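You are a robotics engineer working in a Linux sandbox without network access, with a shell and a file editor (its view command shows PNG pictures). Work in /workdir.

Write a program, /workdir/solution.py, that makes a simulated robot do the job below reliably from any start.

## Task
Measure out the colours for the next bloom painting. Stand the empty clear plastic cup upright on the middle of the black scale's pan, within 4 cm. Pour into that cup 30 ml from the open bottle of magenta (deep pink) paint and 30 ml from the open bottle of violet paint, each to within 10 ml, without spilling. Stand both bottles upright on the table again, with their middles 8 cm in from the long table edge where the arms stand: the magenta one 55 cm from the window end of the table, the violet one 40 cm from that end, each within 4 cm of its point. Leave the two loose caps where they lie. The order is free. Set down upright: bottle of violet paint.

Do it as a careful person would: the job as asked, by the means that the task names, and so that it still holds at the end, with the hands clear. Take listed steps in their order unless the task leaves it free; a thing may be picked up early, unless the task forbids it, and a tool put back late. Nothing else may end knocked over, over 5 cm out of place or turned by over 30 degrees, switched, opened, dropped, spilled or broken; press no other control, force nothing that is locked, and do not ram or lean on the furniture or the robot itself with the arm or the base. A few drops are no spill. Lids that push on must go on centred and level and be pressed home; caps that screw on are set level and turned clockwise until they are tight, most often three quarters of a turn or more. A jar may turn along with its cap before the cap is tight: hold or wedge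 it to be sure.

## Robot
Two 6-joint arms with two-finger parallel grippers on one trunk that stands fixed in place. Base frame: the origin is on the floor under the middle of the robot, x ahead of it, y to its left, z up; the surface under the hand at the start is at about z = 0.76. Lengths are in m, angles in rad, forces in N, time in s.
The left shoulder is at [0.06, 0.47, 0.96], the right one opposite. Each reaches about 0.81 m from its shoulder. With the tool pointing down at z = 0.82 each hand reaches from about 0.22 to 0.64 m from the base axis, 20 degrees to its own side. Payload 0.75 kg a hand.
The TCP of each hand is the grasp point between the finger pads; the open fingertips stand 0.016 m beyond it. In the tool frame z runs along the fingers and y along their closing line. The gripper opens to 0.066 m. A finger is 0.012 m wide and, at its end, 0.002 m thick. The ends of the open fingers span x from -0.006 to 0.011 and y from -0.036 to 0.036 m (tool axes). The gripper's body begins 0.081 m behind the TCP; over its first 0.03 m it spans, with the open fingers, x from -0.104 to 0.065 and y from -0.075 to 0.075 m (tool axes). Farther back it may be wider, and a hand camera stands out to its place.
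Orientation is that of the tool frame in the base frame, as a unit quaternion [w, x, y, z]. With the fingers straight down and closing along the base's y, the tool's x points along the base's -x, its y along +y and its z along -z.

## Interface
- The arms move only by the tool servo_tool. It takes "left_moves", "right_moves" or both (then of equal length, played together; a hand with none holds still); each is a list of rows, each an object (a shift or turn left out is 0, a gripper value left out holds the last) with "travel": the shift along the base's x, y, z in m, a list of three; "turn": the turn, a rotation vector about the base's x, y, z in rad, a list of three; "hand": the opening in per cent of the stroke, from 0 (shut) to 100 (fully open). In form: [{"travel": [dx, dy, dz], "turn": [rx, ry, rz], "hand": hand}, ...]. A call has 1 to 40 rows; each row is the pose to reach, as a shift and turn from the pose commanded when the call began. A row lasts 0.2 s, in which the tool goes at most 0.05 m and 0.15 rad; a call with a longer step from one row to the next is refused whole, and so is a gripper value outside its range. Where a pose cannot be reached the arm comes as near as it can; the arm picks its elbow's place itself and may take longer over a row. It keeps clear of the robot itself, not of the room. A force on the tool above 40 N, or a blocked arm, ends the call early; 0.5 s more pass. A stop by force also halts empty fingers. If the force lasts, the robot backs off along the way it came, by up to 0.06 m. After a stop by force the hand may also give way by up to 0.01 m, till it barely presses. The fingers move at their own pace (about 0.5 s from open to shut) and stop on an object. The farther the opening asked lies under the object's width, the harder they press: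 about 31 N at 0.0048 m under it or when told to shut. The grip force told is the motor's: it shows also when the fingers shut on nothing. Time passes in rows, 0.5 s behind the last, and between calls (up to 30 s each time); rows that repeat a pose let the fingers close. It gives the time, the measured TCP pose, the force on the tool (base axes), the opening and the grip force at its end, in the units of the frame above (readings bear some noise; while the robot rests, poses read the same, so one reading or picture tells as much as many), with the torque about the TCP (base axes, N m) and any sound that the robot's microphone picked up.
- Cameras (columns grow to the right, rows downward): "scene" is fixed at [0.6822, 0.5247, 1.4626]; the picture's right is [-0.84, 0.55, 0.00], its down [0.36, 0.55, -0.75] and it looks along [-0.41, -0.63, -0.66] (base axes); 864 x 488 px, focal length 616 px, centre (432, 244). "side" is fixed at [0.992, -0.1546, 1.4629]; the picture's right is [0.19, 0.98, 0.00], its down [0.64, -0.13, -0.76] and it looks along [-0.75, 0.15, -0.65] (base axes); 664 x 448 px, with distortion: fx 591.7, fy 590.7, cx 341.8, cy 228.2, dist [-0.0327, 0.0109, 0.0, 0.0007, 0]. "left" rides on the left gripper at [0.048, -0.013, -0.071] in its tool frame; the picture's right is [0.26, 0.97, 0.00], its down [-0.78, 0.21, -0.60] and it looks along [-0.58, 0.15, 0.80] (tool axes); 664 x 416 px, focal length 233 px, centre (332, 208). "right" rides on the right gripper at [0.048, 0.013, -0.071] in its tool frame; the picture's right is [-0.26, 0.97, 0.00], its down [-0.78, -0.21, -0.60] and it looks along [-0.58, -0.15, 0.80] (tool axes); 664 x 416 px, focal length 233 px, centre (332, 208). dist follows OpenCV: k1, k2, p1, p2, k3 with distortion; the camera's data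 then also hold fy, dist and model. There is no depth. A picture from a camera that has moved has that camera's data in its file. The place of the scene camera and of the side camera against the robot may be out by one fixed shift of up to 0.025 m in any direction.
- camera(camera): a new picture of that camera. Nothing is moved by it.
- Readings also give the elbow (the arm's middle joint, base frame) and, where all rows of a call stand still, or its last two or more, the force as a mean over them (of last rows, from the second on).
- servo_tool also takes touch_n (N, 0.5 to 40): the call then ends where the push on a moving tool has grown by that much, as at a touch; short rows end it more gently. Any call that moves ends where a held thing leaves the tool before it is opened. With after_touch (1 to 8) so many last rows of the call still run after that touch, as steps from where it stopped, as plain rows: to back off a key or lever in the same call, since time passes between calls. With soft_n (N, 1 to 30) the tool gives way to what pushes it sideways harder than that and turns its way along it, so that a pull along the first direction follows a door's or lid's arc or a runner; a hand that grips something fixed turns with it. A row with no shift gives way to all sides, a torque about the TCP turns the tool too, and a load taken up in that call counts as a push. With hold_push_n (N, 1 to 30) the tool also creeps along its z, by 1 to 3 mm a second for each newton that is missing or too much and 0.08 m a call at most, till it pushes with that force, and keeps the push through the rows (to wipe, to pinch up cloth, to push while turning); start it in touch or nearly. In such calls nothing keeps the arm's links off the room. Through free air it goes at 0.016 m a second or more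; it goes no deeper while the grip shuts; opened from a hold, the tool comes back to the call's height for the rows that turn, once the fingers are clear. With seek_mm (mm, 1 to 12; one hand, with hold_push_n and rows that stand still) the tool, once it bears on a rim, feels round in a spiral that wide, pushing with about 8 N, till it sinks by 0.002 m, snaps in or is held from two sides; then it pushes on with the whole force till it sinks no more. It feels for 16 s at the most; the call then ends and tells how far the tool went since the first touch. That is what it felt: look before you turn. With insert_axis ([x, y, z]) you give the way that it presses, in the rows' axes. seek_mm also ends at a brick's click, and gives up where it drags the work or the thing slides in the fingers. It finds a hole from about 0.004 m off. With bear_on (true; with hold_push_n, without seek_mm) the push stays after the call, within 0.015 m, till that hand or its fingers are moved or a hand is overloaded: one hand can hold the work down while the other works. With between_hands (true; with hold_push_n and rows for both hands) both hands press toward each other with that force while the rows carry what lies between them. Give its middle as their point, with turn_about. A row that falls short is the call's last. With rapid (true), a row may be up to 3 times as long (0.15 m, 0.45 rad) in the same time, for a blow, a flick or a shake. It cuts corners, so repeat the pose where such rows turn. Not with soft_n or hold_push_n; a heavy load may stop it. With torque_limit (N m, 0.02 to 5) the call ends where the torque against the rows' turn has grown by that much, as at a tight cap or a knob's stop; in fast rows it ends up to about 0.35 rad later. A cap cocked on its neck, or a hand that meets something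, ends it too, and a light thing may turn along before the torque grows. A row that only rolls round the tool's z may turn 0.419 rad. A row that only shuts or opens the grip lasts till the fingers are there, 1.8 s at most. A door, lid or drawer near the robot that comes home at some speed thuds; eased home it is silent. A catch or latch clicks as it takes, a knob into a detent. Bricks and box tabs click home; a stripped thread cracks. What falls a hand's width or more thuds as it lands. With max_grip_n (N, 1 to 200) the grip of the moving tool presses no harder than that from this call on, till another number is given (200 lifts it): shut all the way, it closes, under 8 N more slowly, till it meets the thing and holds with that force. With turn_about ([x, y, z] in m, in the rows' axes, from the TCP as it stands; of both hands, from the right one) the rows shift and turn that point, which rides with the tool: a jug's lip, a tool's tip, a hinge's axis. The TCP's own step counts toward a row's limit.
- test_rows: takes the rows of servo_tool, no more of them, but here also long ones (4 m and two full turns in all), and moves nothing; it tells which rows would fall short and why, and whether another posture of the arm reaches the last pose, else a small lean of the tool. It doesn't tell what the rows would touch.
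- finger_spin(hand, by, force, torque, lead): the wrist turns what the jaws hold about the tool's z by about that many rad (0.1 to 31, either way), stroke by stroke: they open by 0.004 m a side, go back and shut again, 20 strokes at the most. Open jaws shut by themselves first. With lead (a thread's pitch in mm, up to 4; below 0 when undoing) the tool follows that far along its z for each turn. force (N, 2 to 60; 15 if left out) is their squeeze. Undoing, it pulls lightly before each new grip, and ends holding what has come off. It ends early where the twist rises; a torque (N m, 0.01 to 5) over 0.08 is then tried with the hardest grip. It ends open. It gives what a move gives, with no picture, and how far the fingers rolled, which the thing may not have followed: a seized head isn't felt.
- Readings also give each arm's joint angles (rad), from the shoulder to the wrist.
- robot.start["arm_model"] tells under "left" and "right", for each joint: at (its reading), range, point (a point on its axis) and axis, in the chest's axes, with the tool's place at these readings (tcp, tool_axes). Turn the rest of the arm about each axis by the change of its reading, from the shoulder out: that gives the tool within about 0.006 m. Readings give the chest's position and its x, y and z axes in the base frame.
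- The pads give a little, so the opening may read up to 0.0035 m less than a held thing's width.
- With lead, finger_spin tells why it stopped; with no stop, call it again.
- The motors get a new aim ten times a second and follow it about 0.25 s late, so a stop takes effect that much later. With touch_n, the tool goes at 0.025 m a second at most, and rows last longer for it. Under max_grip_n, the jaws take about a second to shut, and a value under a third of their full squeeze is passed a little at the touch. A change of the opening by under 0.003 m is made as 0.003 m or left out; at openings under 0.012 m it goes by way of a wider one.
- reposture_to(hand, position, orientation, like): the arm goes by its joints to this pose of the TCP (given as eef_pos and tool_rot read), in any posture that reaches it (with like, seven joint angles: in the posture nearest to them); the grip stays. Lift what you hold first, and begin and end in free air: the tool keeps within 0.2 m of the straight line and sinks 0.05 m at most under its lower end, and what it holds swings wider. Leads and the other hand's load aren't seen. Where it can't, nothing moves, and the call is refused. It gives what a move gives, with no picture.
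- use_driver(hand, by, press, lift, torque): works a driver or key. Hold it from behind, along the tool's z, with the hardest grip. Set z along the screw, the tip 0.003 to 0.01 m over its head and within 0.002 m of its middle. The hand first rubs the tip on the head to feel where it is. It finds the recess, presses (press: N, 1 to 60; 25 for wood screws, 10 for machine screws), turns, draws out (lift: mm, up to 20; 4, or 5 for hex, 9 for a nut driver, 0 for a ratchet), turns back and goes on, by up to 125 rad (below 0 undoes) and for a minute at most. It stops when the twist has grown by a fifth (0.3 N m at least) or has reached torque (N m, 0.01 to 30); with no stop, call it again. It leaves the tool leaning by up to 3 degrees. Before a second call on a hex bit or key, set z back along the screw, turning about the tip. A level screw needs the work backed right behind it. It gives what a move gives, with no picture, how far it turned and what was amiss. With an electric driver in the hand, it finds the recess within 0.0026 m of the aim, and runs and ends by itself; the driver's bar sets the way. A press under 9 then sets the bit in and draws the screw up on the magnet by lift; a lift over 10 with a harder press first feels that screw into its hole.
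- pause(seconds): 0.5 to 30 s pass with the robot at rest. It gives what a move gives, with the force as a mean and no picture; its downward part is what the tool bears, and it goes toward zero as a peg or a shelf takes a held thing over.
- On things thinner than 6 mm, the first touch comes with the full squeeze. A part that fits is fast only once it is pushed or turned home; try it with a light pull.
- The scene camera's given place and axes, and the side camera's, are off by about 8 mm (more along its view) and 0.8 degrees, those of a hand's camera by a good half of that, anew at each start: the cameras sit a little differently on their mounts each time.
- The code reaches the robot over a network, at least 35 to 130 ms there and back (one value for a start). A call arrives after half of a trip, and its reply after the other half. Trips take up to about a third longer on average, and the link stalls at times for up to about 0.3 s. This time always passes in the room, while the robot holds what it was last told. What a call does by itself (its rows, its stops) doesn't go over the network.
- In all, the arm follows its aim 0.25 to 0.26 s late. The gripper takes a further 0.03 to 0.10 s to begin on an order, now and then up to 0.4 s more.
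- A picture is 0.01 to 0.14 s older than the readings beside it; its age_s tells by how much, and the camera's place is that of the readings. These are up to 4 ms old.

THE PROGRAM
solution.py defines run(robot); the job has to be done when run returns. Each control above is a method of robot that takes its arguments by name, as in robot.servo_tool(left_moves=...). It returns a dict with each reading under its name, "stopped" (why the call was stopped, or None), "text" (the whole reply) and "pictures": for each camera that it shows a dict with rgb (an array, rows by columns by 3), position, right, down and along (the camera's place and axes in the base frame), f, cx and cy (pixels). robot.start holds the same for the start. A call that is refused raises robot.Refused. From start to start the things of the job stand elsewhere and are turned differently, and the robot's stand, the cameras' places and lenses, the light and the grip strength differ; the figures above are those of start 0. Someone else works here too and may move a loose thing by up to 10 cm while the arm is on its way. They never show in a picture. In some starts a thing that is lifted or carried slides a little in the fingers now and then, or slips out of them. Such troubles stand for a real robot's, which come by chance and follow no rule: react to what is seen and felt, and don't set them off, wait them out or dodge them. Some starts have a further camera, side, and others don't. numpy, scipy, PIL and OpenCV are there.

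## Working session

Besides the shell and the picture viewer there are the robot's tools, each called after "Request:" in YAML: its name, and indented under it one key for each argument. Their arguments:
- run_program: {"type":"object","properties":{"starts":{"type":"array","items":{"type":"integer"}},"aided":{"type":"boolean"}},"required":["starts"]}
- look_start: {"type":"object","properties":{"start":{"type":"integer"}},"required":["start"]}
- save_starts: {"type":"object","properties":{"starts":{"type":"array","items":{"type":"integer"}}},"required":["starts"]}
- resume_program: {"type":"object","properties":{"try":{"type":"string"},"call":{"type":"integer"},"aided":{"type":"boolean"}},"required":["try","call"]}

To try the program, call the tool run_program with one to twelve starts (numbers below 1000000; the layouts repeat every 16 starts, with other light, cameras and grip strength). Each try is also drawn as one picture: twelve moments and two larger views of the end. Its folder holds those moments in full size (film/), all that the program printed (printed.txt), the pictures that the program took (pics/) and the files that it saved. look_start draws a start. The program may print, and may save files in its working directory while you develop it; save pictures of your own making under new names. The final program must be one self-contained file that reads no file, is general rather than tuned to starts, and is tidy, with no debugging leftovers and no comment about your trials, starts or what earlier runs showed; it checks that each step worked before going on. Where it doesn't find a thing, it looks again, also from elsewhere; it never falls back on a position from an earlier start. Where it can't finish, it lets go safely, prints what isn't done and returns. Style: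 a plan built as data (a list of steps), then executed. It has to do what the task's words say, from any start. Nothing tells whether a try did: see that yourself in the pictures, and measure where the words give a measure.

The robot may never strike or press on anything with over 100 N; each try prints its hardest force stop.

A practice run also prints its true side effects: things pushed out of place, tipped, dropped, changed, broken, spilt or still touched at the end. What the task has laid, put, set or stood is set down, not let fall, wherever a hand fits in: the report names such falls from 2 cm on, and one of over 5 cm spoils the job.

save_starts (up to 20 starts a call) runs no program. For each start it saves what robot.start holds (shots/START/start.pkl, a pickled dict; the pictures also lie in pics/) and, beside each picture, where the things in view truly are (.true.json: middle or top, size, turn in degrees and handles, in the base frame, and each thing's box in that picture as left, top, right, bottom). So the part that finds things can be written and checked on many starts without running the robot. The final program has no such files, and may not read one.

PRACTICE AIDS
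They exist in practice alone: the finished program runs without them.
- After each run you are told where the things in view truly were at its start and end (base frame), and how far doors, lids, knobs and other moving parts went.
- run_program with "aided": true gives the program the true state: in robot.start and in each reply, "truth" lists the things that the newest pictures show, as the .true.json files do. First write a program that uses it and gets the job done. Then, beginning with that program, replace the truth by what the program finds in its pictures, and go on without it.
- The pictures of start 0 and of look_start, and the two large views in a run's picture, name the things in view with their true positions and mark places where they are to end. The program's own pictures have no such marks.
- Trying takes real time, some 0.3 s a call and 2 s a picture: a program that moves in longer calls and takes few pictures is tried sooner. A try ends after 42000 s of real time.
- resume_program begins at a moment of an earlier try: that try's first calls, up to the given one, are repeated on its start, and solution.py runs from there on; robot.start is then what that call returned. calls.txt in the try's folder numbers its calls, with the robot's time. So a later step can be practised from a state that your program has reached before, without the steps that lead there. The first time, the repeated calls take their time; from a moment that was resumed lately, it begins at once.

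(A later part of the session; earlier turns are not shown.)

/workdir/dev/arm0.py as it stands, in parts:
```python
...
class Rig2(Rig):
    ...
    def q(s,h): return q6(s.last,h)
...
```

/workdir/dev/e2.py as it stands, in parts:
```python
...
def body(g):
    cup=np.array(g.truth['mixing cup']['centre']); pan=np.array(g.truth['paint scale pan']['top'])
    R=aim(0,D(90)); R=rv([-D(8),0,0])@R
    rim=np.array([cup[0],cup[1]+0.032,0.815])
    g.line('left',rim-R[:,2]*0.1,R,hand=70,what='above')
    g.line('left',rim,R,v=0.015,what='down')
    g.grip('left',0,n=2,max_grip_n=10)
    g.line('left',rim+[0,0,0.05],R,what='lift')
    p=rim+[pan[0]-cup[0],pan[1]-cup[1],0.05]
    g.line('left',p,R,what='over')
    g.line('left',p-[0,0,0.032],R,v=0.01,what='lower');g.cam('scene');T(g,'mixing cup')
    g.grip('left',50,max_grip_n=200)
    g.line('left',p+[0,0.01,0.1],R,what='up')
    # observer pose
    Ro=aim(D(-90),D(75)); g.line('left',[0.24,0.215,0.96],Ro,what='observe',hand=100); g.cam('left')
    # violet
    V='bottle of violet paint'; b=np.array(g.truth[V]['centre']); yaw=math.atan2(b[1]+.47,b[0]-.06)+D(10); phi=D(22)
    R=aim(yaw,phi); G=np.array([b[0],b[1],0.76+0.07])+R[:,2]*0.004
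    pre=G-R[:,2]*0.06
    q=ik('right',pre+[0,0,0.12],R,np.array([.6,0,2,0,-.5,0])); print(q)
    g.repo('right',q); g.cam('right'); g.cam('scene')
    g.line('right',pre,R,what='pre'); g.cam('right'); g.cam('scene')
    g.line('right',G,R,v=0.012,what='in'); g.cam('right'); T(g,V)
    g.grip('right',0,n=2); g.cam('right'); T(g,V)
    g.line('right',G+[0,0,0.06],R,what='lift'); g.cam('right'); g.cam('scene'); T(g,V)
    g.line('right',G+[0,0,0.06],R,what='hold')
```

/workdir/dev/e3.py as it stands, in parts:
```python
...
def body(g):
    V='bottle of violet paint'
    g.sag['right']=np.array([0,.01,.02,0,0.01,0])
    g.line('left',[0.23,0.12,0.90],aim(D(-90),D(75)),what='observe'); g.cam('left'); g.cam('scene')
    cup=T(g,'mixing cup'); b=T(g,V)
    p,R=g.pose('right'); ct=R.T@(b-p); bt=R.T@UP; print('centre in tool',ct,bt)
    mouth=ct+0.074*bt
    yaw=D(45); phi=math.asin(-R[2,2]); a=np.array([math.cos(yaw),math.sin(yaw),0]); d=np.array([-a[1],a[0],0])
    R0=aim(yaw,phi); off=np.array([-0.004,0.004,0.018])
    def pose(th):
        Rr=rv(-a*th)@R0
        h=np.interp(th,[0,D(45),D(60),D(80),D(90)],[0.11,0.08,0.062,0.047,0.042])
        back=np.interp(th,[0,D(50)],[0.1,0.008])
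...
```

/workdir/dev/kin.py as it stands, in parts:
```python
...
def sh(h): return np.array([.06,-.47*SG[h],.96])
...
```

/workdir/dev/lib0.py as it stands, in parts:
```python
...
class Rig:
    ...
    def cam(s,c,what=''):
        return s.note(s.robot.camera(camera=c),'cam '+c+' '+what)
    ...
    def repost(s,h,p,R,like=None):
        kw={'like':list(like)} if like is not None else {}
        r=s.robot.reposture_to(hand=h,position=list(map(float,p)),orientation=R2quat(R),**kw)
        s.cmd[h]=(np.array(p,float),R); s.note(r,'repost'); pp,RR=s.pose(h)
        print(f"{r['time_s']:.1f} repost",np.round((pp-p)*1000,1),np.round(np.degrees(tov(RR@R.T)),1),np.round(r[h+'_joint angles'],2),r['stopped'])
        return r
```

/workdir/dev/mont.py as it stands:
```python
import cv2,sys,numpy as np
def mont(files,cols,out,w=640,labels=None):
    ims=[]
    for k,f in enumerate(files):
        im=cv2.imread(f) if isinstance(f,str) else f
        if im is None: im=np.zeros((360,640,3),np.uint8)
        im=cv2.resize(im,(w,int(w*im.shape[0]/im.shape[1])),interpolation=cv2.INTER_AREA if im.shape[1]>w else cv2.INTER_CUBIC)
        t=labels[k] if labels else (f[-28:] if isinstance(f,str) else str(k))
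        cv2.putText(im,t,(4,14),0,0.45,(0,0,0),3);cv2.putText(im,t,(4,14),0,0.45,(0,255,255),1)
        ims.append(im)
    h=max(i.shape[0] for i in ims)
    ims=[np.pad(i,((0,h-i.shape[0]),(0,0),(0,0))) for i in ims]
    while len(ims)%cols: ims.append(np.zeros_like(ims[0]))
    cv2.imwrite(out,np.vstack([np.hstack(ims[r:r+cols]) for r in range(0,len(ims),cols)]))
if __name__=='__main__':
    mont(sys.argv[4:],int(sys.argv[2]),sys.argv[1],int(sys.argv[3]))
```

View /workdir/dev/m1.png

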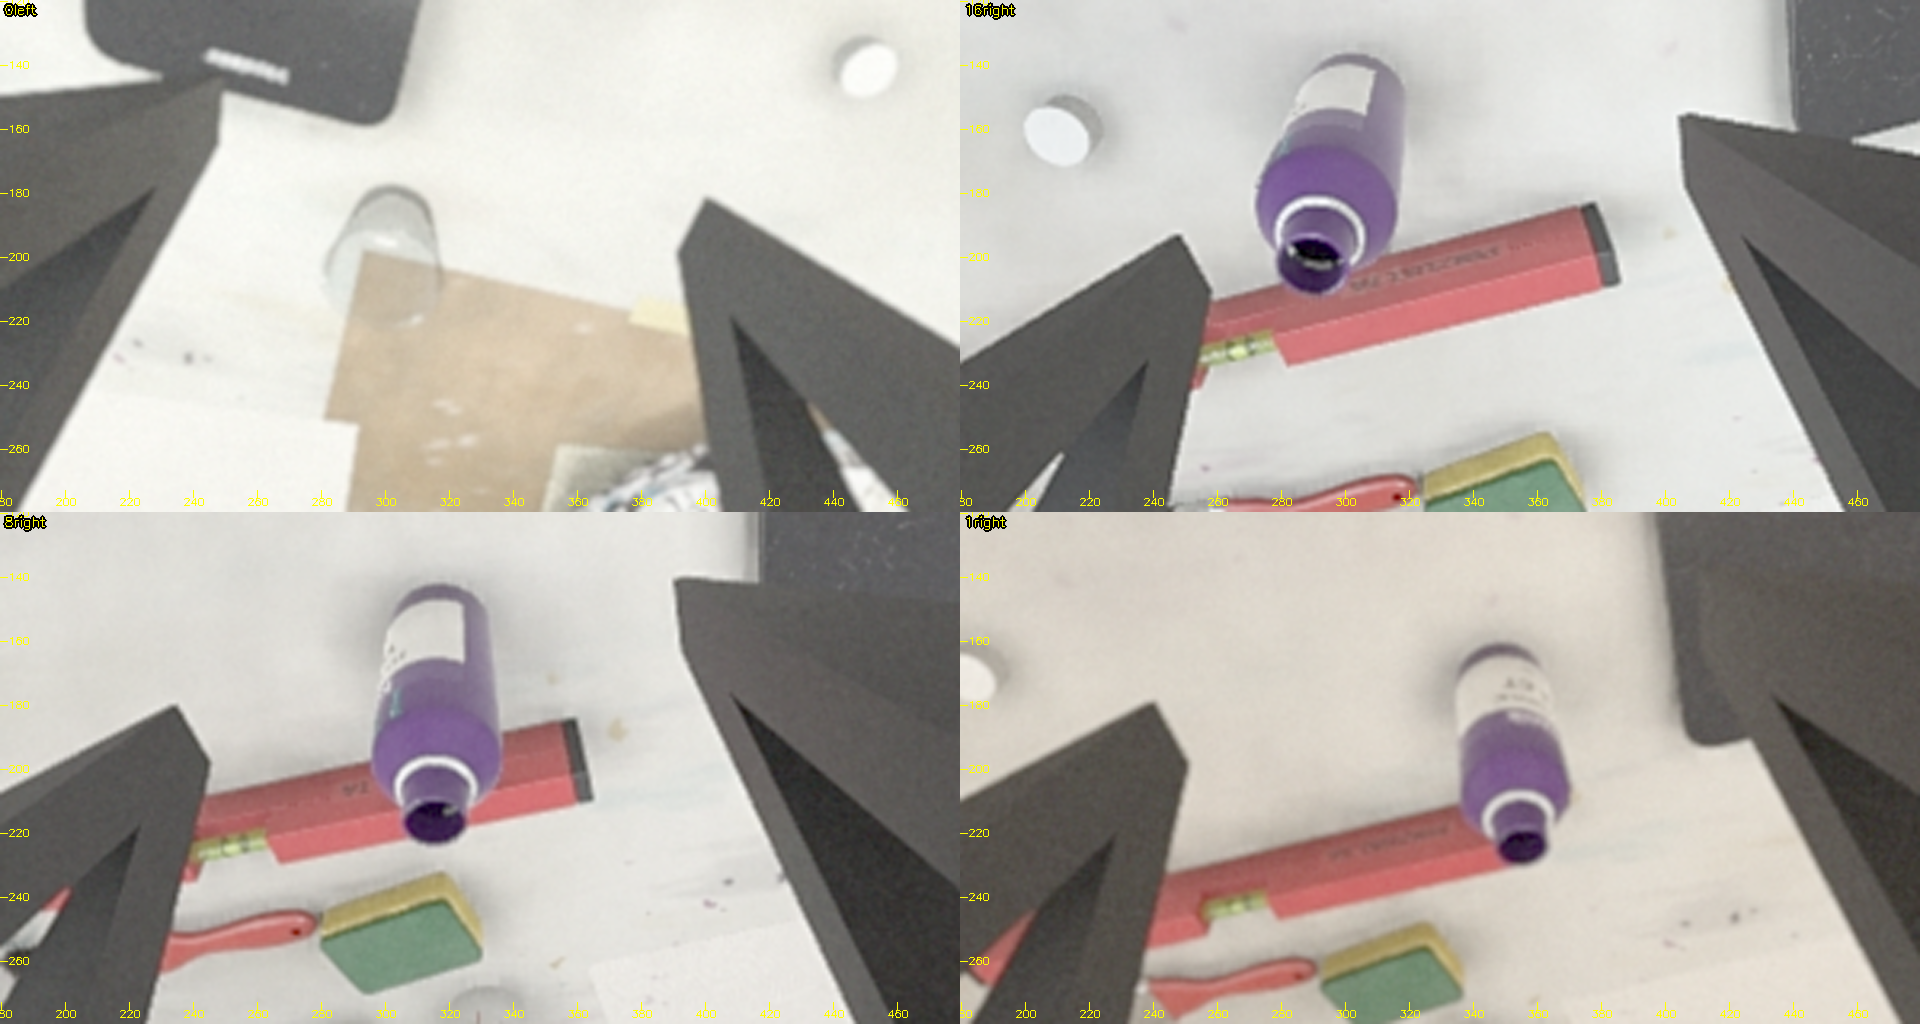

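```bash
cd /workdir; mkdir -p src; cat > src/p1.py <<'E'
"""Stand the cup on the scale, weigh two paints into it and put the bottles in their places."""
import math
from collections import namedtuple

import cv2
import numpy as np
from scipy.ndimage import gaussian_filter1d
from scipy.spatial.transform import Rotation

# ------------------------------------------------------------------ the job

TABLE_Z = 0.76
SCALE_SIZE = (0.22, 0.17, 0.018)
PAN = np.array([0.018, 0.0, SCALE_SIZE[2]])          # in the scale's frame: x runs away from the display
DISPLAY = np.array([-0.086, 0.0, SCALE_SIZE[2]])
DISPLAY_SIZE = (0.025, 0.064)
CUP_HEIGHT, CUP_RIM, CUP_FOOT = 0.071, 0.036, 0.025
BOTTLE_HEIGHT, BOTTLE_RADIUS = 0.148, 0.0255
UP = np.array([0.0, 0.0, 1.0])


class Trouble(Exception):
    """A step cannot be finished."""


# ----------------------------------------------------------------- geometry

Pose = namedtuple("Pose", "p R")


def turn(vector):
    return Rotation.from_rotvec(vector).as_matrix()


def turn_vector(R):
    return Rotation.from_matrix(R).as_rotvec()


def about(axis, angles):
    """Rotation matrices about the x (0), y (1) or z (2) axis."""
    angles = np.asarray(angles, float)
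    return turn(angles.reshape(-1, 1) * np.eye(3)[axis]).reshape(angles.shape + (3, 3))


def unit(v):
    return v / np.maximum(np.linalg.norm(v, axis=-1, keepdims=True), 1e-9)


def standing(x, y, z=TABLE_Z, yaw=0.0):
    return Pose(np.array([x, y, z], float), about(2, yaw))


def placed(pose, points):
    return pose.p + np.asarray(points) @ pose.R.T


def chain(a, b):
    return Pose(a.p + a.R @ b.p, a.R @ b.R)


def inverse(a):
    return Pose(-a.R.T @ a.p, a.R.T)


def shifted(pose, shift):
    return Pose(pose.p + shift, pose.R)


def tool_pose(reading, hand):
    w, x, y, z = reading[hand + "_tool_rot"]
    return Pose(np.array(reading[hand + "_eef_pos"], float), Rotation.from_quat([x, y, z, w]).as_matrix())


E
cat > src/p2.py <<'E'
# ------------------------------------------------------------------- vision

PLATFORM_TOP, PLATFORM_FRONT = 0.833, 0.185          # the plate that the arms are bolted to


class View:
    """One picture as a pinhole camera, with the layers in which outlines are sought."""

    def __init__(self, name, picture, blockers=np.zeros((0, 4))):
        self.name, self.blockers = name, blockers
        axes = np.column_stack([picture[k] for k in ("right", "down", "along")])
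        self.pose = Pose(np.array(picture["position"], float), Rotation.from_matrix(axes).as_matrix())
        self.focal = np.array([picture["f"], picture.get("fy") or picture["f"]], float)
        self.centre = np.array([picture["cx"], picture["cy"]], float) - 0.5
        rgb = np.ascontiguousarray(picture["rgb"])
        if picture.get("dist") is not None:
            K = np.array([[self.focal[0], 0, self.centre[0]], [0, self.focal[1], self.centre[1]], [0, 0, 1]])
            maps = cv2.initUndistortRectifyMap(K, np.array(picture["dist"], float), None, K, rgb.shape[1::-1], cv2.CV_32FC1)
            rgb = cv2.remap(rgb, *maps, cv2.INTER_LINEAR, borderMode=cv2.BORDER_REPLICATE)
        self.rgb, self.size, self._layers = rgb, np.array(rgb.shape[1::-1]), {}

    def white(self):
        """The colour of the table and walls in this picture."""
        px = self.rgb[::4, ::4].reshape(-1, 3).astype(np.float32) + 1
        high, low = px.max(1), px.min(1)
        pale = px[(low > 0.7 * high) & (high < 252)]
        pale = pale if len(pale) > 50 else px
        level = pale.sum(1)
        return np.median(pale[level >= np.percentile(level, 80)], axis=0)

    def layer(self, name):
        if name not in self._layers:
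            r, g, b = cv2.split(self.rgb.astype(np.float32) / self.white())
            if name == "grey":
                image = (r + g + b) / 3
            else:
                hue = np.degrees(np.arctan2(cv2.blur(b - g, (3, 3)), cv2.blur(r - g, (3, 3))))
                image = np.maximum(b - g, 0) * np.interp(hue, PAINT_HUES[name], [0, 1, 1, 0]).astype(np.float32)
            self._layers[name] = image
        return self._layers[name]

    def project(self, points):
        c = (points - self.pose.p) @ self.pose.R
        return c[..., :2] / np.maximum(c[..., 2:], 1e-3) * self.focal + self.centre

    def shows(self, pixels, border=3):
        return ((pixels >= border) & (pixels <= self.size - 1 - border)).all(-1)

    def sample(self, layer, pixels):
        flat = np.clip(pixels, -1, 2000).astype(np.float32).reshape(-1, pixels.shape[-2], 2)
        values = cv2.remap(self.layer(layer), flat, None, cv2.INTER_LINEAR, borderMode=cv2.BORDER_REPLICATE)
        return values.reshape(pixels.shape[:-1])

    def hidden(self, points):
        """Which points lie behind the robot's plate or behind one of the blocking spheres."""
        eye = self.pose.p
        rays = points - eye
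        reach = np.linalg.norm(rays, axis=1)
        to_centres = self.blockers[:, :3] - eye
        along = unit(rays) @ to_centres.T
        miss = (to_centres ** 2).sum(1) - along ** 2
        behind = ((miss < self.blockers[:, 3] ** 2) & (along > 0) & (along < reach[:, None])).any(1)
        share = (PLATFORM_TOP - eye[2]) / np.minimum(rays[:, 2], -1e-6)
        return behind | ((share > 0) & (share < 1) & (eye[0] + share * rays[:, 0] < PLATFORM_FRONT + 0.02))


PAINT_HUES = {"magenta": (7, 14, 38, 46), "violet": (38, 48, 84, 96)}   # degrees in the (R - G, B - G) plane

# A part is a convex body or, if open, a line with its inside on the left. Its outline shows in one layer:
# sign 1 where the inside is higher there, -1 where it is lower, 0 for either; contrast is a clear step.
Part = namedtuple("Part", "points layer sign contrast count closed", defaults=(True,))
Outline = namedtuple("Outline", "part points normals")
Sighting = namedtuple("Sighting", "view name pose points pixels normals score")


def rings(profile):
    angles = np.linspace(0, 2 * math.pi, 36, endpoint=False)
    return np.array([[r * math.cos(a), r * math.sin(a), z] for r, z in profile for a in angles])


def slab(length, width, corner, heights, centre=(0, 0)):
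    arc = rings([(corner, z) for z in heights])
    reach = np.array([length / 2 - corner, width / 2 - corner, 0])
    return arc + np.where(arc >= 0, reach, -reach) + [centre[0], centre[1], 0]


def bottle_shape(colour):
    body = rings([(0.0235, 0), (BOTTLE_RADIUS, 0.003), (BOTTLE_RADIUS, 0.11), (0.022, 0.119), (0.0135, 0.128)])
    neck = rings([(0.0125, 0.128), (0.0125, BOTTLE_HEIGHT)])
    return [Part(body, colour, 1, 0.07, 56), Part(neck, colour, 1, 0.07, 20)]


SHAPES = {
    "magenta": bottle_shape("magenta"),
    "violet": bottle_shape("violet"),
    "cup": [Part(rings([(CUP_FOOT, 0), (CUP_RIM, CUP_HEIGHT)]), "grey", 0, 0.07, 64)],
    "scale": [Part(slab(*SCALE_SIZE[:2], 0.02, (0.004, SCALE_SIZE[2])), "grey", -1, 0.2, 48),
              Part(slab(*DISPLAY_SIZE, 0.0001, DISPLAY[2:], DISPLAY[:2]), "grey", 1, 0.15, 24)],
}


def outlines(view, parts, pose):
    """Evenly spread points on the silhouette of each part, with their outward normals in the picture."""
    found, hulls = [], []
    for part in parts:
        world = placed(pose, part.points)
        if ((world - view.pose.p) @ view.pose.R[:, 2]).min() < 0.015:
            continue
        pixels = view.project(world)
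        order = np.arange(len(pixels))
        if part.closed:
            order = cv2.convexHull(pixels.astype(np.float32), returnPoints=False)[:, 0]
            order = np.append(order, order[0])
        steps = np.diff(pixels[order], axis=0)
        run = np.concatenate([[0], np.cumsum(np.linalg.norm(steps, axis=1) + 1e-9)])
        at = np.interp((np.arange(part.count) + 0.5) / part.count * run[-1], run, np.arange(len(run)))
        i = at.astype(int)
        points = part.points[order[i]] + (at - i)[:, None] * (part.points[order[i + 1]] - part.points[order[i]])
        found.append(Outline(part, points, unit(steps[i])[:, ::-1] * [1, -1]))
        hulls.append(pixels[order].astype(np.float32))
    visible = []
    for own, (part, points, normals) in enumerate(found):
        world = placed(pose, points)
        keep = ~view.hidden(world)
        for other, hull in enumerate(hulls):
            if other != own and part.closed and found[other].part.sign == part.sign:
                keep &= [cv2.pointPolygonTest(hull, tuple(uv), True) < -1 for uv in view.project(world).tolist()]
        if keep.any():
            visible.append(Outline(part, points[keep], normals[keep]))
    return visible


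def step_strength(part, inside, outside):
    step = (inside - outside) / part.contrast
    return np.abs(step) if part.sign == 0 else step * part.sign


def outline_scores(view, parts, pose, shifts, gap=2.0):
    """How much of the outline shows (0 to 1) when the thing is shifted by each of the shifts."""
    total, count = np.zeros(len(shifts)), np.zeros(len(shifts))
    for part, points, normals in outlines(view, parts, pose):
        pixels = view.project(placed(pose, points) + shifts[:, None])
        seen = view.shows(pixels)
        inside, outside = (view.sample(part.layer, pixels + side * gap * normals) for side in (-1, 1))
        total += (np.clip(step_strength(part, inside, outside), -0.5, 1) * seen).sum(1)
        count += seen.sum(1)
    return total / np.maximum(count, 0.6 * sum(part.count for part in parts))


def edge_matches(view, parts, pose, reach):
    """For the outline's points, the nearest clear edge within reach pixels: points, pixels and normals."""
    matches = [(np.zeros((0, 3)), np.zeros((0, 2)), np.zeros((0, 2)))]
    offsets = np.arange(-reach - 2, reach + 2.1, 0.5)
    for part, points, normals in outlines(view, parts, pose):
        pixels = view.project(placed(pose, points))
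        line = pixels[:, None] + offsets[:, None] * normals[:, None]
        across = (normals[:, ::-1] * [1, -1])[:, None]
        profile = gaussian_filter1d(sum(view.sample(part.layer, line + k * across) for k in (-1, 0, 1)) / 3, 1.2, axis=1)
        strength = step_strength(part, profile[:, :-6], profile[:, 6:])
        middle = strength[:, 1:-1]
        peaks = (middle >= strength[:, :-2]) & (middle > strength[:, 2:]) & (middle > 0.4)
        merit = peaks * np.sqrt(np.clip(middle, 0, 4)) * np.exp(-0.5 * (offsets[4:-4] / reach) ** 2)
        best, rows = merit.argmax(1), np.arange(len(points))
        before, top, after = (strength[rows, best + k] for k in range(3))
        offset = offsets[best + 4] + 0.25 * (before - after) / np.minimum(before - 2 * top + after, -1e-6)
        edges = pixels + offset[:, None] * normals
        good = (merit.max(1) > 0) & view.shows(edges) & view.shows(pixels)
        matches.append((points[good], edges[good], normals[good]))
    return [np.concatenate(column) for column in zip(*matches)]


def doubt(xy=0.0, z=0.0, tilt=0.0, yaw=0.0):
    """Standard deviations of a pose (turn, then shift); tilt and yaw are in degrees."""
    return np.maximum([math.radians(tilt), math.radians(tilt), math.radians(yaw), xy, xy, z], 1e-6)


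def adjust(sightings, things, cameras=None, rounds=6, start=None):
    """Poses of things and cameras that best explain the sightings.

    things maps names and cameras maps views to (expected pose, doubt); other views count as exact."""
    priors = {**things, **(cameras or {})}
    poses = {key: pose for key, (pose, _) in priors.items()}
    poses.update(start or {})
    slot = {key: slice(6 * k, 6 * k + 6) for k, key in enumerate(priors)}
    sigma = np.concatenate([spread for _, spread in priors.values()])
    for k in range(rounds):
        H = np.eye(len(sigma))
        g = np.concatenate([np.concatenate([turn_vector(poses[key].R @ pose.R.T), poses[key].p - pose.p])
                            for key, (pose, _) in priors.items()]) / sigma
        for s in sightings:
            thing, camera = poses[s.name], poses.get(s.view, s.view.pose)
            world = placed(thing, s.points)
            c = (world - camera.p) @ camera.R
            depth = np.maximum(c[:, 2:], 1e-3)
            error = ((c[:, :2] / depth * s.view.focal + s.view.centre - s.pixels) * s.normals).sum(1)
            pull = s.normals * s.view.focal / depth
            pull = np.column_stack([pull, -(pull * c[:, :2] / depth).sum(1)]) @ camera.R.T
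            J = np.zeros((len(world), len(sigma)))
            J[:, slot[s.name]] = np.hstack([np.cross(world - thing.p, pull), pull])
            if s.view in slot:
                J[:, slot[s.view]] = -np.hstack([np.cross(world - camera.p, pull), pull])
            J *= sigma
            weight = 0.5 / (1 + (error / (1.2 * 1.6 ** max(rounds - 3 - k, 0))) ** 2)
            H += J.T @ (J * weight[:, None])
            g += J.T @ (error * weight)
        change = -np.linalg.solve(H, g) * sigma
        for key, part in slot.items():
            poses[key] = Pose(poses[key].p + change[part][3:], turn(change[part][:3]) @ poses[key].R)
    return poses


def fit(view, name, pose, spread, reaches=(7, 4, 2.5), parts=None):
    """Settles a thing's outline on the edges in one picture."""
    parts = parts or SHAPES[name]
    prior = {name: (pose, spread)}
    for reach in reaches:
        sighting = Sighting(view, name, pose, *edge_matches(view, parts, pose, reach), 0.0)
        pose = adjust([sighting], prior, rounds=4, start={name: pose})[name]
    points, pixels, normals = edge_matches(view, parts, pose, 2)
    score = float(outline_scores(view, parts, pose, np.zeros((1, 3)), 1.5)[0])
    return Sighting(view, name, pose, points, pixels, normals, score)


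def square(half, step):
    ticks = np.arange(-half, half + 1e-9, step)
    return np.array([[x, y, 0] for x in ticks for y in ticks])


def search(view, name, guess, radius, spread, keep=3):
    """The best fits of a thing that stands within radius of the guess, best first."""
    cell = 0.04
    distance = np.linalg.norm(guess.p - view.pose.p)
    shifts = square(cell / 2, float(np.clip(3 * distance / view.focal[0], 0.002, 0.004)))
    hits = []
    for centre in square(cell * math.ceil(radius / cell - 0.5), cell):
        pose = shifted(guess, centre)
        if np.linalg.norm(centre) <= radius + cell / 2 and view.shows(view.project(pose.p), -60):
            scores = outline_scores(view, SHAPES[name], pose, shifts)
            hits.append((scores.max(), shifted(pose, shifts[scores.argmax()])))
    hits.sort(key=lambda hit: -hit[0])
    return sorted((fit(view, name, pose, spread) for score, pose in hits[:keep] if score > 0.15), key=lambda s: -s.score)


E
cat > dev/common.py <<'E'
import pickle,json,glob,sys,time,os
sys.path.insert(0,'/workdir/dev')
for f in sorted(glob.glob('/workdir/src/p*.py')): exec(compile(open(f).read(),f,'exec'))
from mont import mont
np.set_printoptions(suppress=True,linewidth=200,precision=3)
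def start(i): return pickle.load(open(f'/workdir/shots/{i}/start.pkl','rb'))
def truth(i):
    i%=16; th={}
    for k in range(i,40,16):
      for f in glob.glob(f'/workdir/shots/{k}/pics/*.true.json'):
        for t in json.load(open(f))['things']: th[t['name']]=t
    o={n:standing(*th[m]['centre'][:2]) for n,m in [('cup','mixing cup'),('scale','paint scale'),('violet','bottle of violet paint'),('magenta','bottle of magenta paint')]}
    o['table']=standing(th['front of the table']['top'][0]-0.13,-0.64); return o
def pic(path):
    d=json.load(open(path.replace('.png','.json'))); d['rgb']=cv2.imread(path)[:,:,::-1].copy(); return d
def draw(view,sightings,k=3,crop=True,pad=15,shapes={}):
    im=cv2.resize(view.rgb[:,:,::-1],None,fx=k,fy=k,interpolation=cv2.INTER_CUBIC); allp=[]
    for s in sightings:
        for o in outlines(view,shapes.get(s.name) or SHAPES[s.name],s.pose):
            for u in view.project(placed(s.pose,o.points)):
                if abs(u).max()<3000: cv2.circle(im,tuple(((u+.5)*k).astype(int)),1,(0,255,0),-1); allp.append(u)
        for u in s.pixels: cv2.circle(im,tuple(((u+.5)*k).astype(int)),1,(0,0,255),-1)
    if crop and allp:
        a=np.clip(np.min(allp,0)-pad,0,view.size-20);b=np.clip(np.max(allp,0)+pad,20,view.size); c=(a+b)/2; h=(b-a).max()/2
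        im=cv2.getRectSubPix(im,(int(2*h*k),int(2*h*k)),tuple(c*k))
    return im
E
cat > dev/t1.py <<'E'
exec(open('/workdir/dev/common.py').read())
T=truth(0); ims=[];lab=[]
for f,n,sp in [('runs/004_start0/pics/019_right.png','violet',doubt(.03,.02,4)),('runs/004_start0/pics/016_right.png','violet',doubt(.03,.02,4)),('runs/002_start0/pics/005_left.png','cup',doubt(.03,.01,3)),('runs/002_start0/pics/008_left.png','cup',doubt(.03,.01,3)),('runs/002_start0/pics/000_left.png','scale',doubt(.03,.02,3,3)),('runs/002_start0/pics/000_scene.png','scale',doubt(.03,.02,1,3)),('runs/002_start0/pics/000_scene.png','cup',doubt(.03,.02,1,3)),('runs/002_start0/pics/000_scene.png','magenta',doubt(.03,.02,1,3))]:
    v=View('x',pic(f)); t=time.time(); S=search(v,n,T[n],0.08,sp); s=S[0]
    print(n,[round(s.score,2) for s in S],(s.pose.p-T[n].p)*1e3,np.degrees(turn_vector(s.pose.R)),round(time.time()-t,2))
    ims.append(draw(v,[s],4));lab.append(n)
mont(ims,4,'dev/m1.png',490,lab)
E
python3 dev/t1.py
```

```text
violet [0.53, 0.53, 0.29] [-4.451 15.534  2.511] [-2.307  0.385 -0.   ] 0.08Traceback (most recent call last):
  File "/workdir/dev/t1.py", line 4, in <module>
    v=View('x',pic(f)); t=time.time(); S=search(v,n,T[n],0.08,sp); s=S[0]
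                                                                     ~^^^
IndexError: list index out of range
```

View /workdir/dev/m1.png

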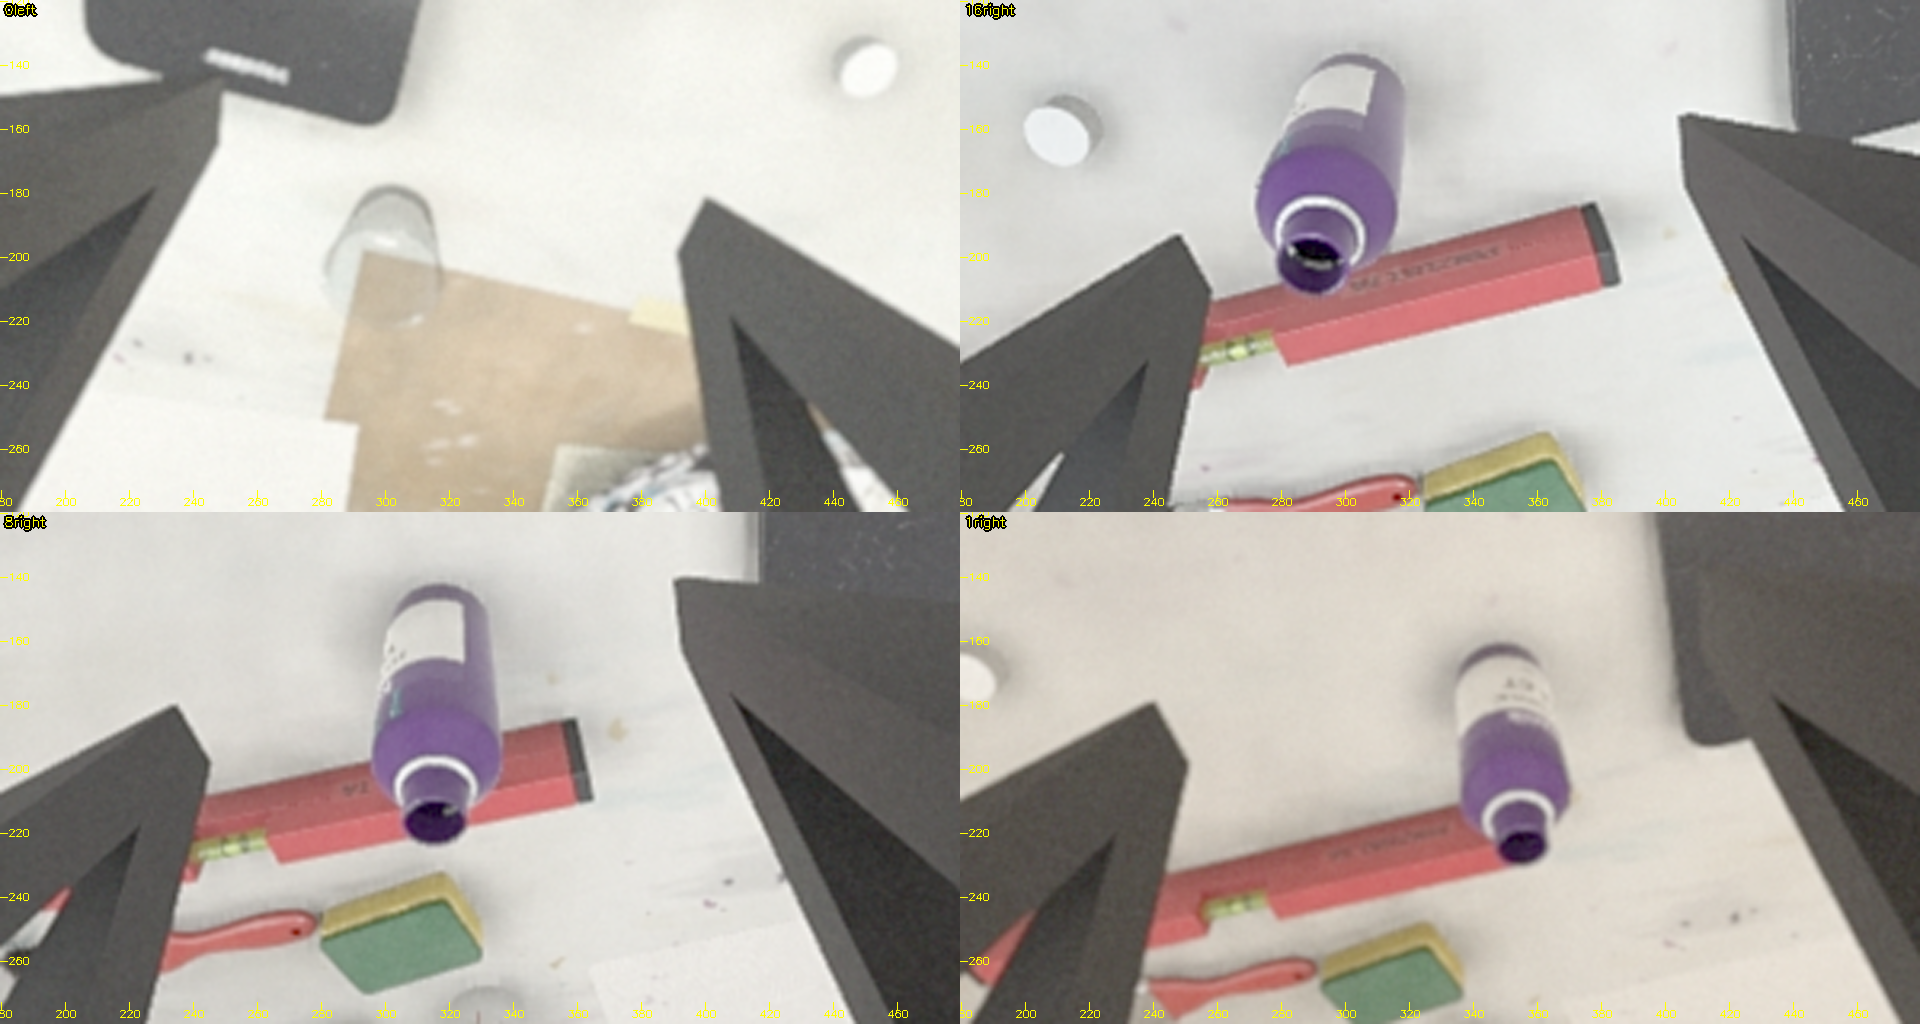

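```bash
cd /workdir; sed -i 's/view.shows(view.project(pose.p), -60):/view.shows(view.project(placed(pose, SHAPES[name][0].points)), -20).any():/' src/p2.py; python3 dev/t1.py
```

```text
violet [0.53, 0.53, 0.29] [-4.451 15.534  2.511] [-2.307  0.385 -0.   ] 0.08
violet [0.4, 0.39, 0.15] [ 8.347 12.835 -5.312] [-3.534 -1.207 -0.   ] 0.06
cup [0.87, 0.43, 0.4] [-0.417 -3.48  -2.674] [0.014 0.547 0.   ] 0.03
cup [0.84, 0.5, 0.45] [ 0.836 -3.512 -3.109] [ 0.05  -0.247 -0.   ] 0.05
scale [0.78, 0.46, 0.36] [-3.265 -2.488 -7.287] [ 0.959  1.199 -1.796] 0.04
scale [0.64, 0.63, 0.34] [  2.958 -18.476  -6.453] [-1.031 -0.755  0.128] 0.04
cup [0.93, 0.93, 0.77] [  5.263 -19.706  -2.715] [-0.035 -0.148 -0.019] 0.03
magenta [0.77, 0.77, 0.34] [  5.295 -19.321  -3.841] [-0.354  0.388  0.081] 0.05
```

View /workdir/dev/m1.png

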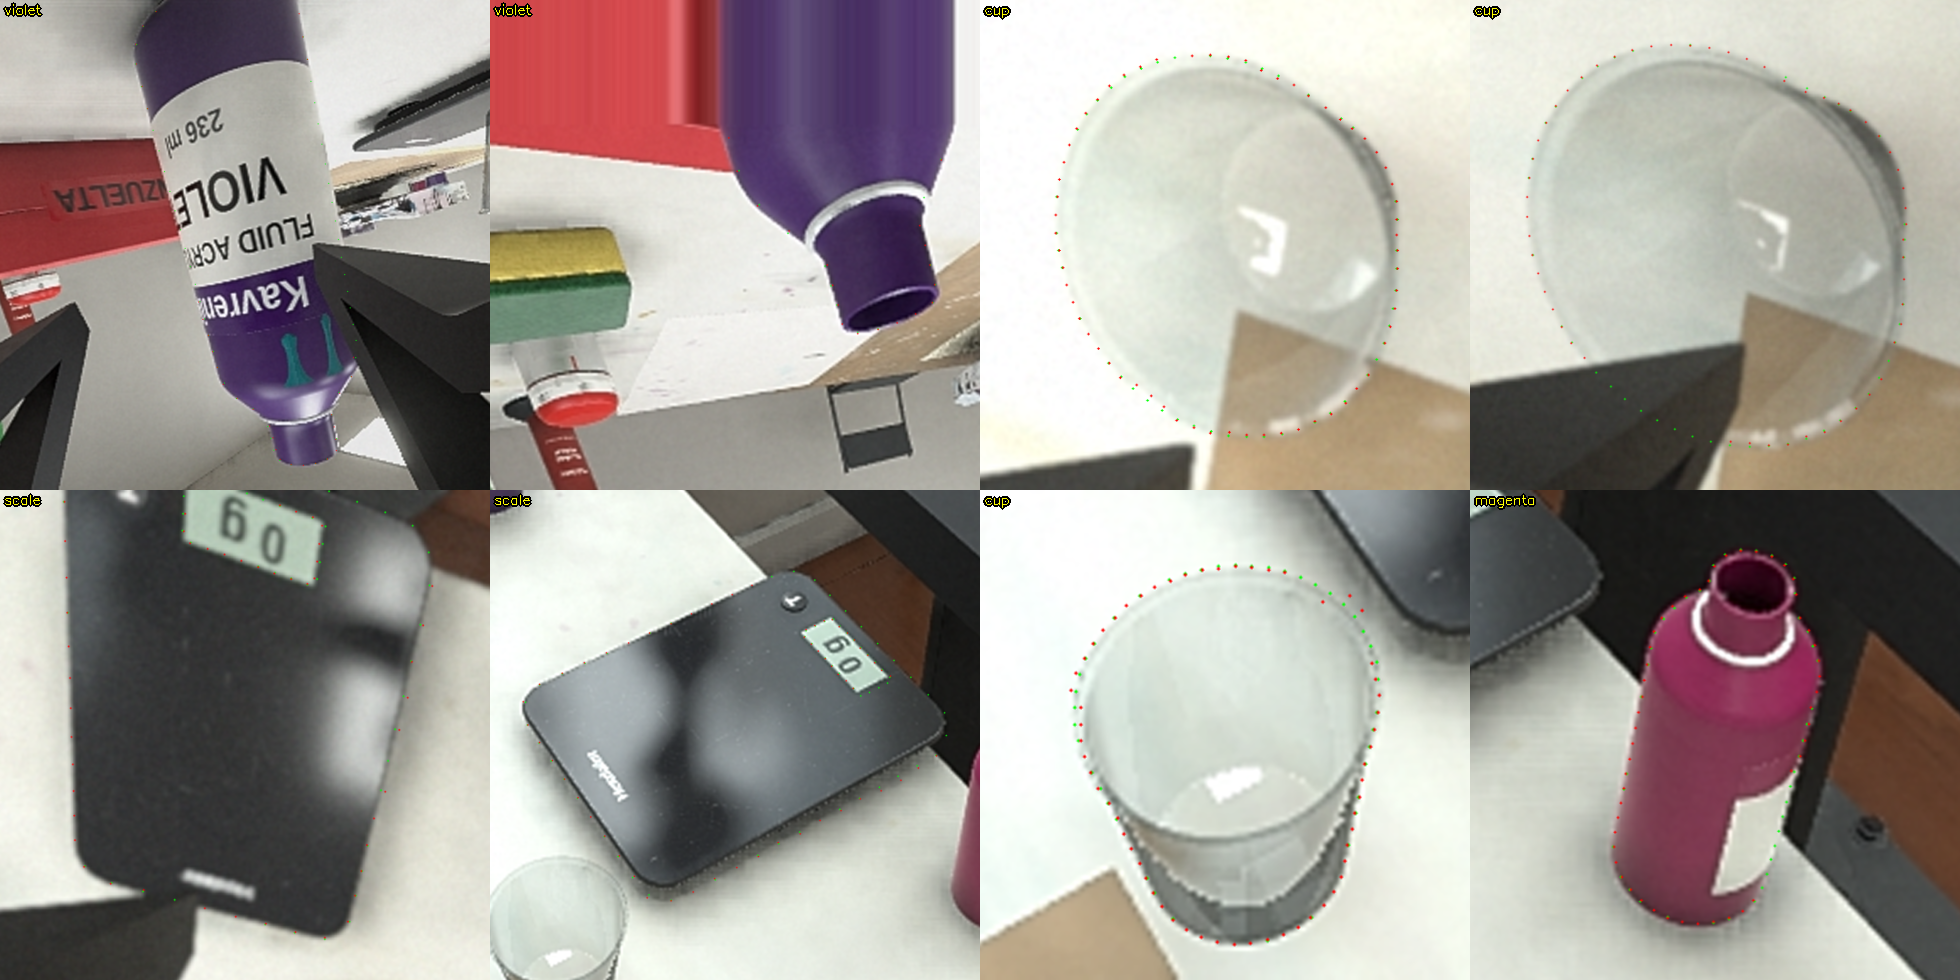

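```bash
cd /workdir; cat > dev/t2.py <<'E'
exec(open('/workdir/dev/common.py').read())
from collections import defaultdict
acc=defaultdict(list)
def resid(s,pose,cam,tag):
    w=placed(pose,s.points); c=(w-cam.p)@cam.R
    e=-((c[:,:2]/c[:,2:]*s.view.focal+s.view.centre-s.pixels)*s.normals).sum(1)*c[:,2]/s.view.focal[0]*1e3
    for p,r in zip(s.points,e):
        if s.name=='scale':
            d=p-DISPLAY
            if abs(d[0])<0.0126 and abs(d[1])<0.0321: key=('disp','x+' if d[0]>0.0123 else 'x-' if d[0]<-0.0123 else 'y+' if d[1]>0 else 'y-')
            else: key=('scale','top' if p[2]>0.015 else 'low','corner' if abs(p[0])>0.095 and abs(p[1])>0.07 else 'x' if abs(p[0])>0.109 else 'y')
        elif s.name=='cup': key=('cup',int(p[2]/0.0142+.5))
        else: key=('bottle',round(float(p[2]),3) if p[2]<0.0031 else round(p[2]/0.006)*6 if p[2]>0.09 else round(p[2]/0.03)*30)
        acc[(tag,)+tuple(map(str,key))].append(r)
for i in range(40):
    s=start(i);T=truth(i)
    for c in('scene','side','left','right'):
        v=View(c,s['pictures'][c]); S=[]
        for n in SHAPES:
            f=search(v,n,T[n],0.04,doubt(.03,.02,1 if c in('scene','side') else 3,1),1)
            if f and f[0].score>0.55: S.append(f[0])
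        if len(S)<3: continue
        P=adjust(S,{n:(T[n],doubt(.0004,.0002)) for n in SHAPES},{v:(v.pose,doubt(.03,.03,3,3))},rounds=8)
        for x in S: resid(x,P[x.name],P[v],'fix' if c in('scene','side') else 'hand')
for f in ['019_right','016_right','022_right','024_right','027_right']:
    v=View('x',pic(f'runs/004_start0/pics/{f}.png'))
    g=standing(.39,-.21,.76 if f!='027_right' else .822)
    s=search(v,'violet',g,0.04,doubt(.03,.02,4))[0]; print(f,s.score,s.pose.p); resid(s,s.pose,v.pose,'close')
for k in sorted(acc): print(*k,len(acc[k]),round(np.median(acc[k]),2),end=' | ')
E
python3 dev/t2.py
cat > dev/t3.py <<'E'
exec(open('/workdir/dev/common.py').read())
from scipy.optimize import least_squares
def toolview(s,h):
    v=View(h,s['pictures'][h]); t=tool_pose(s,h); v.pose=chain(inverse(t),v.pose); v.hidden=lambda p:np.zeros(len(p),bool); return v
v=toolview(start(0),'left')
def onplane(uv,axis,val):
    r=v.pose.R@np.append((np.array(uv)-v.centre)/v.focal,1); return v.pose.p+r*(val-v.pose.p[axis])/r[axis]
for uv in [(248,145),(247,165),(400,182),(391,198)]: print(uv,onplane(uv,2,0.016)*1e3)
print(onplane((186,280),1,-0.033)*1e3,onplane((404,280),1,0.033)*1e3,onplane((480,228),2,-0.01)*1e3,onplane((180,150),2,-0.005)*1e3)
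E
python3 dev/t3.py
```

```text
019_right 0.5303542273385184 [ 0.377 -0.197  0.763]
016_right 0.40147766732332996 [ 0.389 -0.2    0.755]
022_right 0.5044065648859197 [ 0.392 -0.192  0.762]
024_right 0.47117723044702564 [ 0.398 -0.196  0.762]
027_right 0.5549669104107355 [ 0.399 -0.199  0.823]
close bottle 0 14 -0.14 | close bottle 0.0 9 -0.07 | close bottle 0.002 2 0.02 | close bottle 0.003 6 0.06 | close bottle 102 7 0.19 | close bottle 108 9 0.49 | close bottle 114 5 0.68 | close bottle 120 12 -0.05 | close bottle 126 2 0.29 | close bottle 132 3 -0.11 | close bottle 138 6 -0.55 | close bottle 144 12 -0.45 | close bottle 150 34 -0.11 | close bottle 30 8 -0.08 | close bottle 90 14 0.75 | close bottle 96 7 0.42 | fix bottle 0 208 -0.75 | fix bottle 0.0 638 -1.44 | fix bottle 0.001 28 -1.14 | fix bottle 0.002 21 -1.44 | fix bottle 0.003 1036 -0.6 | fix bottle 102 242 -1.2 | fix bottle 108 724 -0.4 | fix bottle 114 257 0.46 | fix bottle 120 537 0.15 | fix bottle 126 11 0.44 | fix bottle 132 8 -0.83 | fix bottle 138 125 -1.3 | fix bottle 144 240 -0.57 | fix bottle 150 1023 -0.49 | fix bottle 30 396 -0.86 | fix bottle 60 778 -1.7 | fix bottle 90 668 -1.25 | fix bottle 96 224 -1.41 | fix cup 0 1208 -0.1 | fix cup 1 310 0.6 | fix cup 2 314 0.45 | fix cup 3 319 -0.06 | fix cup 4 346 0.36 | fix cup 5 2390 0.26 | fix disp x+ 704 -0.13 | fix disp x- 699 0.29 | fix disp y+ 231 -1.28 | fix disp y- 238 -1.41 | fix scale low corner 239 0.68 | fix scale low x 715 2.93 | fix scale low y 930 -0.63 | fix scale top corner 198 -1.0 | fix scale top x 601 -0.8 | fix scale top y 949 -0.61 | hand bottle 0 73 -0.23 | hand bottle 0.0 73 -1.05 | hand bottle 0.002 1 -1.62 | hand bottle 0.003 512 -0.74 | hand bottle 102 68 -0.89 | hand bottle 108 634 -0.09 | hand bottle 114 68 0.74 | hand bottle 120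 161 0.21 | hand bottle 132 3 -0.85 | hand bottle 138 23 -1.87 | hand bottle 144 41 -1.21 | hand bottle 150 309 -0.47 | hand bottle 30 167 -0.92 | hand bottle 60 279 -1.1 | hand bottle 90 195 -0.87 | hand bottle 96 71 -1.22 | hand cup 0 679 -0.51 | hand cup 1 175 0.48 | hand cup 2 168 0.38 | hand cup 3 164 -0.19 | hand cup 4 157 -0.16 | hand cup 5 1148 0.1 | hand disp x+ 359 -0.12 | hand disp x- 313 0.25 | hand disp y+ 158 -2.18 | hand disp y- 142 -0.55 | hand scale low corner 88 -0.38 | hand scale low x 332 -0.81 | hand scale low y 361 -1.06 | hand scale top corner 105 -0.7 | hand scale top x 192 -0.97 | hand scale top y 586 -0.41 | (248, 145) [  7.559 -35.151  16.   ]
(247, 165) [ -1.186 -35.13   16.   ]
(400, 182) [ 7.404 28.45  16.   ]
(391, 198) [-1.248 28.059 16.   ]
[ -2.249 -33.    -38.218] [-16.472  33.    -15.798] [ 10.075  50.567 -10.   ] [ 10.879 -49.091  -5.   ]
```

```bash
cd /workdir; python3 - <<'E'
s=open('src/p1.py').read()
s=s.replace("DISPLAY_SIZE = (0.025, 0.064)","DISPLAY_SIZE = (0.025, 0.061)")
open('src/p1.py','w').write(s)
s=open('src/p2.py').read()
s=s.replace("(BOTTLE_RADIUS, 0.11), (0.022, 0.119), (0.0135, 0.128)","(BOTTLE_RADIUS, 0.112), (0.0225, 0.1185), (0.0135, 0.128)").replace("[(0.0125, 0.128), (0.0125, BOTTLE_HEIGHT)]","[(0.012, 0.128), (0.012, BOTTLE_HEIGHT)]")
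open('src/p2.py','w').write(s)
E
cat > dev/t3.py <<'E'
exec(open('/workdir/dev/common.py').read())
from scipy.optimize import least_squares
def toolview(s,h,p=None):
    v=View(h,p or s['pictures'][h]); t=tool_pose(s,h); v.pose=chain(inverse(t),v.pose); v.hidden=lambda p:np.zeros(len(p),bool); return v
def lines(th,h,w):
    xa,ya,xb,di,dn,df=th; out=[]
    for sg in(-1,1):
        near=(sg<0)==(h=='left')
        A=np.array([xa,sg*(w+ya),.016]);B=np.array([xb,sg*w,.016])
        O=A+([.0035,sg*dn,-.022] if near else [.003,sg*df,-.022]); I=B+[di,0,-.035]
        L=np.array([O,A,B,I]); out.append(L if sg<0 else L[::-1])
    return out
def parts(th,h,w): return [Part(L,'grey',-1,0.15,36,False) for L in lines(th,h,w)]
th=np.array([.0075,.0003,-.0012,-.008,.0147,.018])
t=np.arange(-.012,.0121,.002); G=np.array(np.meshgrid(t,t,t)).reshape(3,-1).T
data=[(toolview(start(i),h),h,0.033,i) for i in range(40) for h in('left','right')]
L=pickle.load(open('runs/002_start0/log.pkl','rb')); last=None; extra=[]
for e in L:
    if 'left_eef_pos' in e: last=e
    if 'left' in e['pictures'] and last['left_opening']>0.03:
        p=dict(e['pictures']['left']); p['rgb']=cv2.imdecode(p['png'],1)[:,:,::-1]; extra.append((toolview(last,'left',p),'left',last['left_opening']/2,0))
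for it in range(3):
    S=[]
    for v,h,w,i in data+extra:
        P=parts(th,h,w); o=standing(0,0,0); sc=outline_scores(v,P,o,G,3)-(G**2).sum(1)*300
        S.append(fit(v,'f',shifted(o,G[sc.argmax()]),doubt(.01,.01),parts=P))
    good=[k for k in range(len(S)) if S[k].score>0.6]
    def res(x):
        r=[]
        for j,k in enumerate(good):
            v,h,w,i=(data+extra)[k]; sh=x[6+3*j:9+3*j]; px=S[k].pixels; d=[]
            for Ln in lines(x[:6],h,w):
                u=v.project(Ln+sh)
                for a,b in zip(u[:-1],u[1:]):
                    e=unit(b-a); tt=np.clip((px-a)@e,0,np.linalg.norm(b-a)); q=px-a-tt[:,None]*e; d.append(np.linalg.norm(q,axis=1)*np.sign(q@[e[1],-e[0]]))
            d=np.array(d); r.append(d[abs(d).argmin(0),np.arange(len(px))]); r.append(sh/.005)
        return np.concatenate(r)
    from scipy.sparse import lil_matrix
    n=[len(S[k].pixels)+3 for k in good]; sp=lil_matrix((sum(n),6+3*len(good))); sp[:,:6]=1; a=0
    for j,m in enumerate(n): sp[a:a+m,6+3*j:9+3*j]=1; a+=m
    r=least_squares(res,np.concatenate([th]+[S[k].pose.p for k in good]),loss='soft_l1',jac_sparsity=sp,x_scale=1e-3,max_nfev=15)
    th=r.x[:6]; sh=r.x[6:].reshape(-1,3)
    print(it,len(good),th*1e3,'rms',np.median(abs(r.fun)),'mean',sh.mean(0)*1e3,'sd',sh.std(0)*1e3)
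print(np.sort([s.score for s in S]).round(2))
print(np.array([S[0].pose.p]+[s.pose.p for s in S[80:]])*1e3); print(abs(sh).max(0))
E
python3 dev/t3.py
```

```text
0 80 [ 8.478 -0.436 -2.066 -6.739 13.751 16.318] rms 0.33992217172717915 mean [ 0.135 -0.442 -0.981] sd [3.534 3.495 5.338]
1 79 [ 8.796 -0.618 -2.071 -6.539 12.971 15.379] rms 0.34960584276418993 mean [ 0.076 -0.462 -1.105] sd [3.395 3.544 4.945]
2 80 [ 8.869 -0.71  -2.084 -6.519 12.689 15.187] rms 0.3575719458440558 mean [ 0.056 -0.408 -1.263] sd [3.428 3.562 4.877]
[0.38 0.51 0.53 0.56 0.57 0.59 0.6  0.61 0.62 0.62 0.63 0.64 0.64 0.64 0.64 0.65 0.65 0.65 0.65 0.66 0.66 0.66 0.67 0.68 0.68 0.68 0.68 0.69 0.69 0.69 0.69 0.69 0.69 0.7  0.7  0.7  0.71 0.71 0.72
 0.72 0.73 0.73 0.74 0.74 0.75 0.75 0.76 0.77 0.78 0.78 0.78 0.79 0.79 0.79 0.8  0.81 0.82 0.82 0.83 0.83 0.84 0.84 0.85 0.85 0.86 0.86 0.87 0.87 0.87 0.87 0.87 0.87 0.89 0.89 0.91 0.91 0.91 0.92
 0.92 0.93 0.93 0.93 0.94 0.95 0.96 0.96 1.  ]
[[-1.704 -3.473  2.474]
 [-1.704 -3.473  2.474]
 [-1.151 -3.826  0.146]
 [-0.994 -3.73   1.272]
 [-1.009 -4.121  0.851]
 [-0.787 -3.939  1.174]
 [-0.145 -3.415  0.085]
 [ 0.481 -4.405 -3.694]]
[0.01  0.007 0.011]
```

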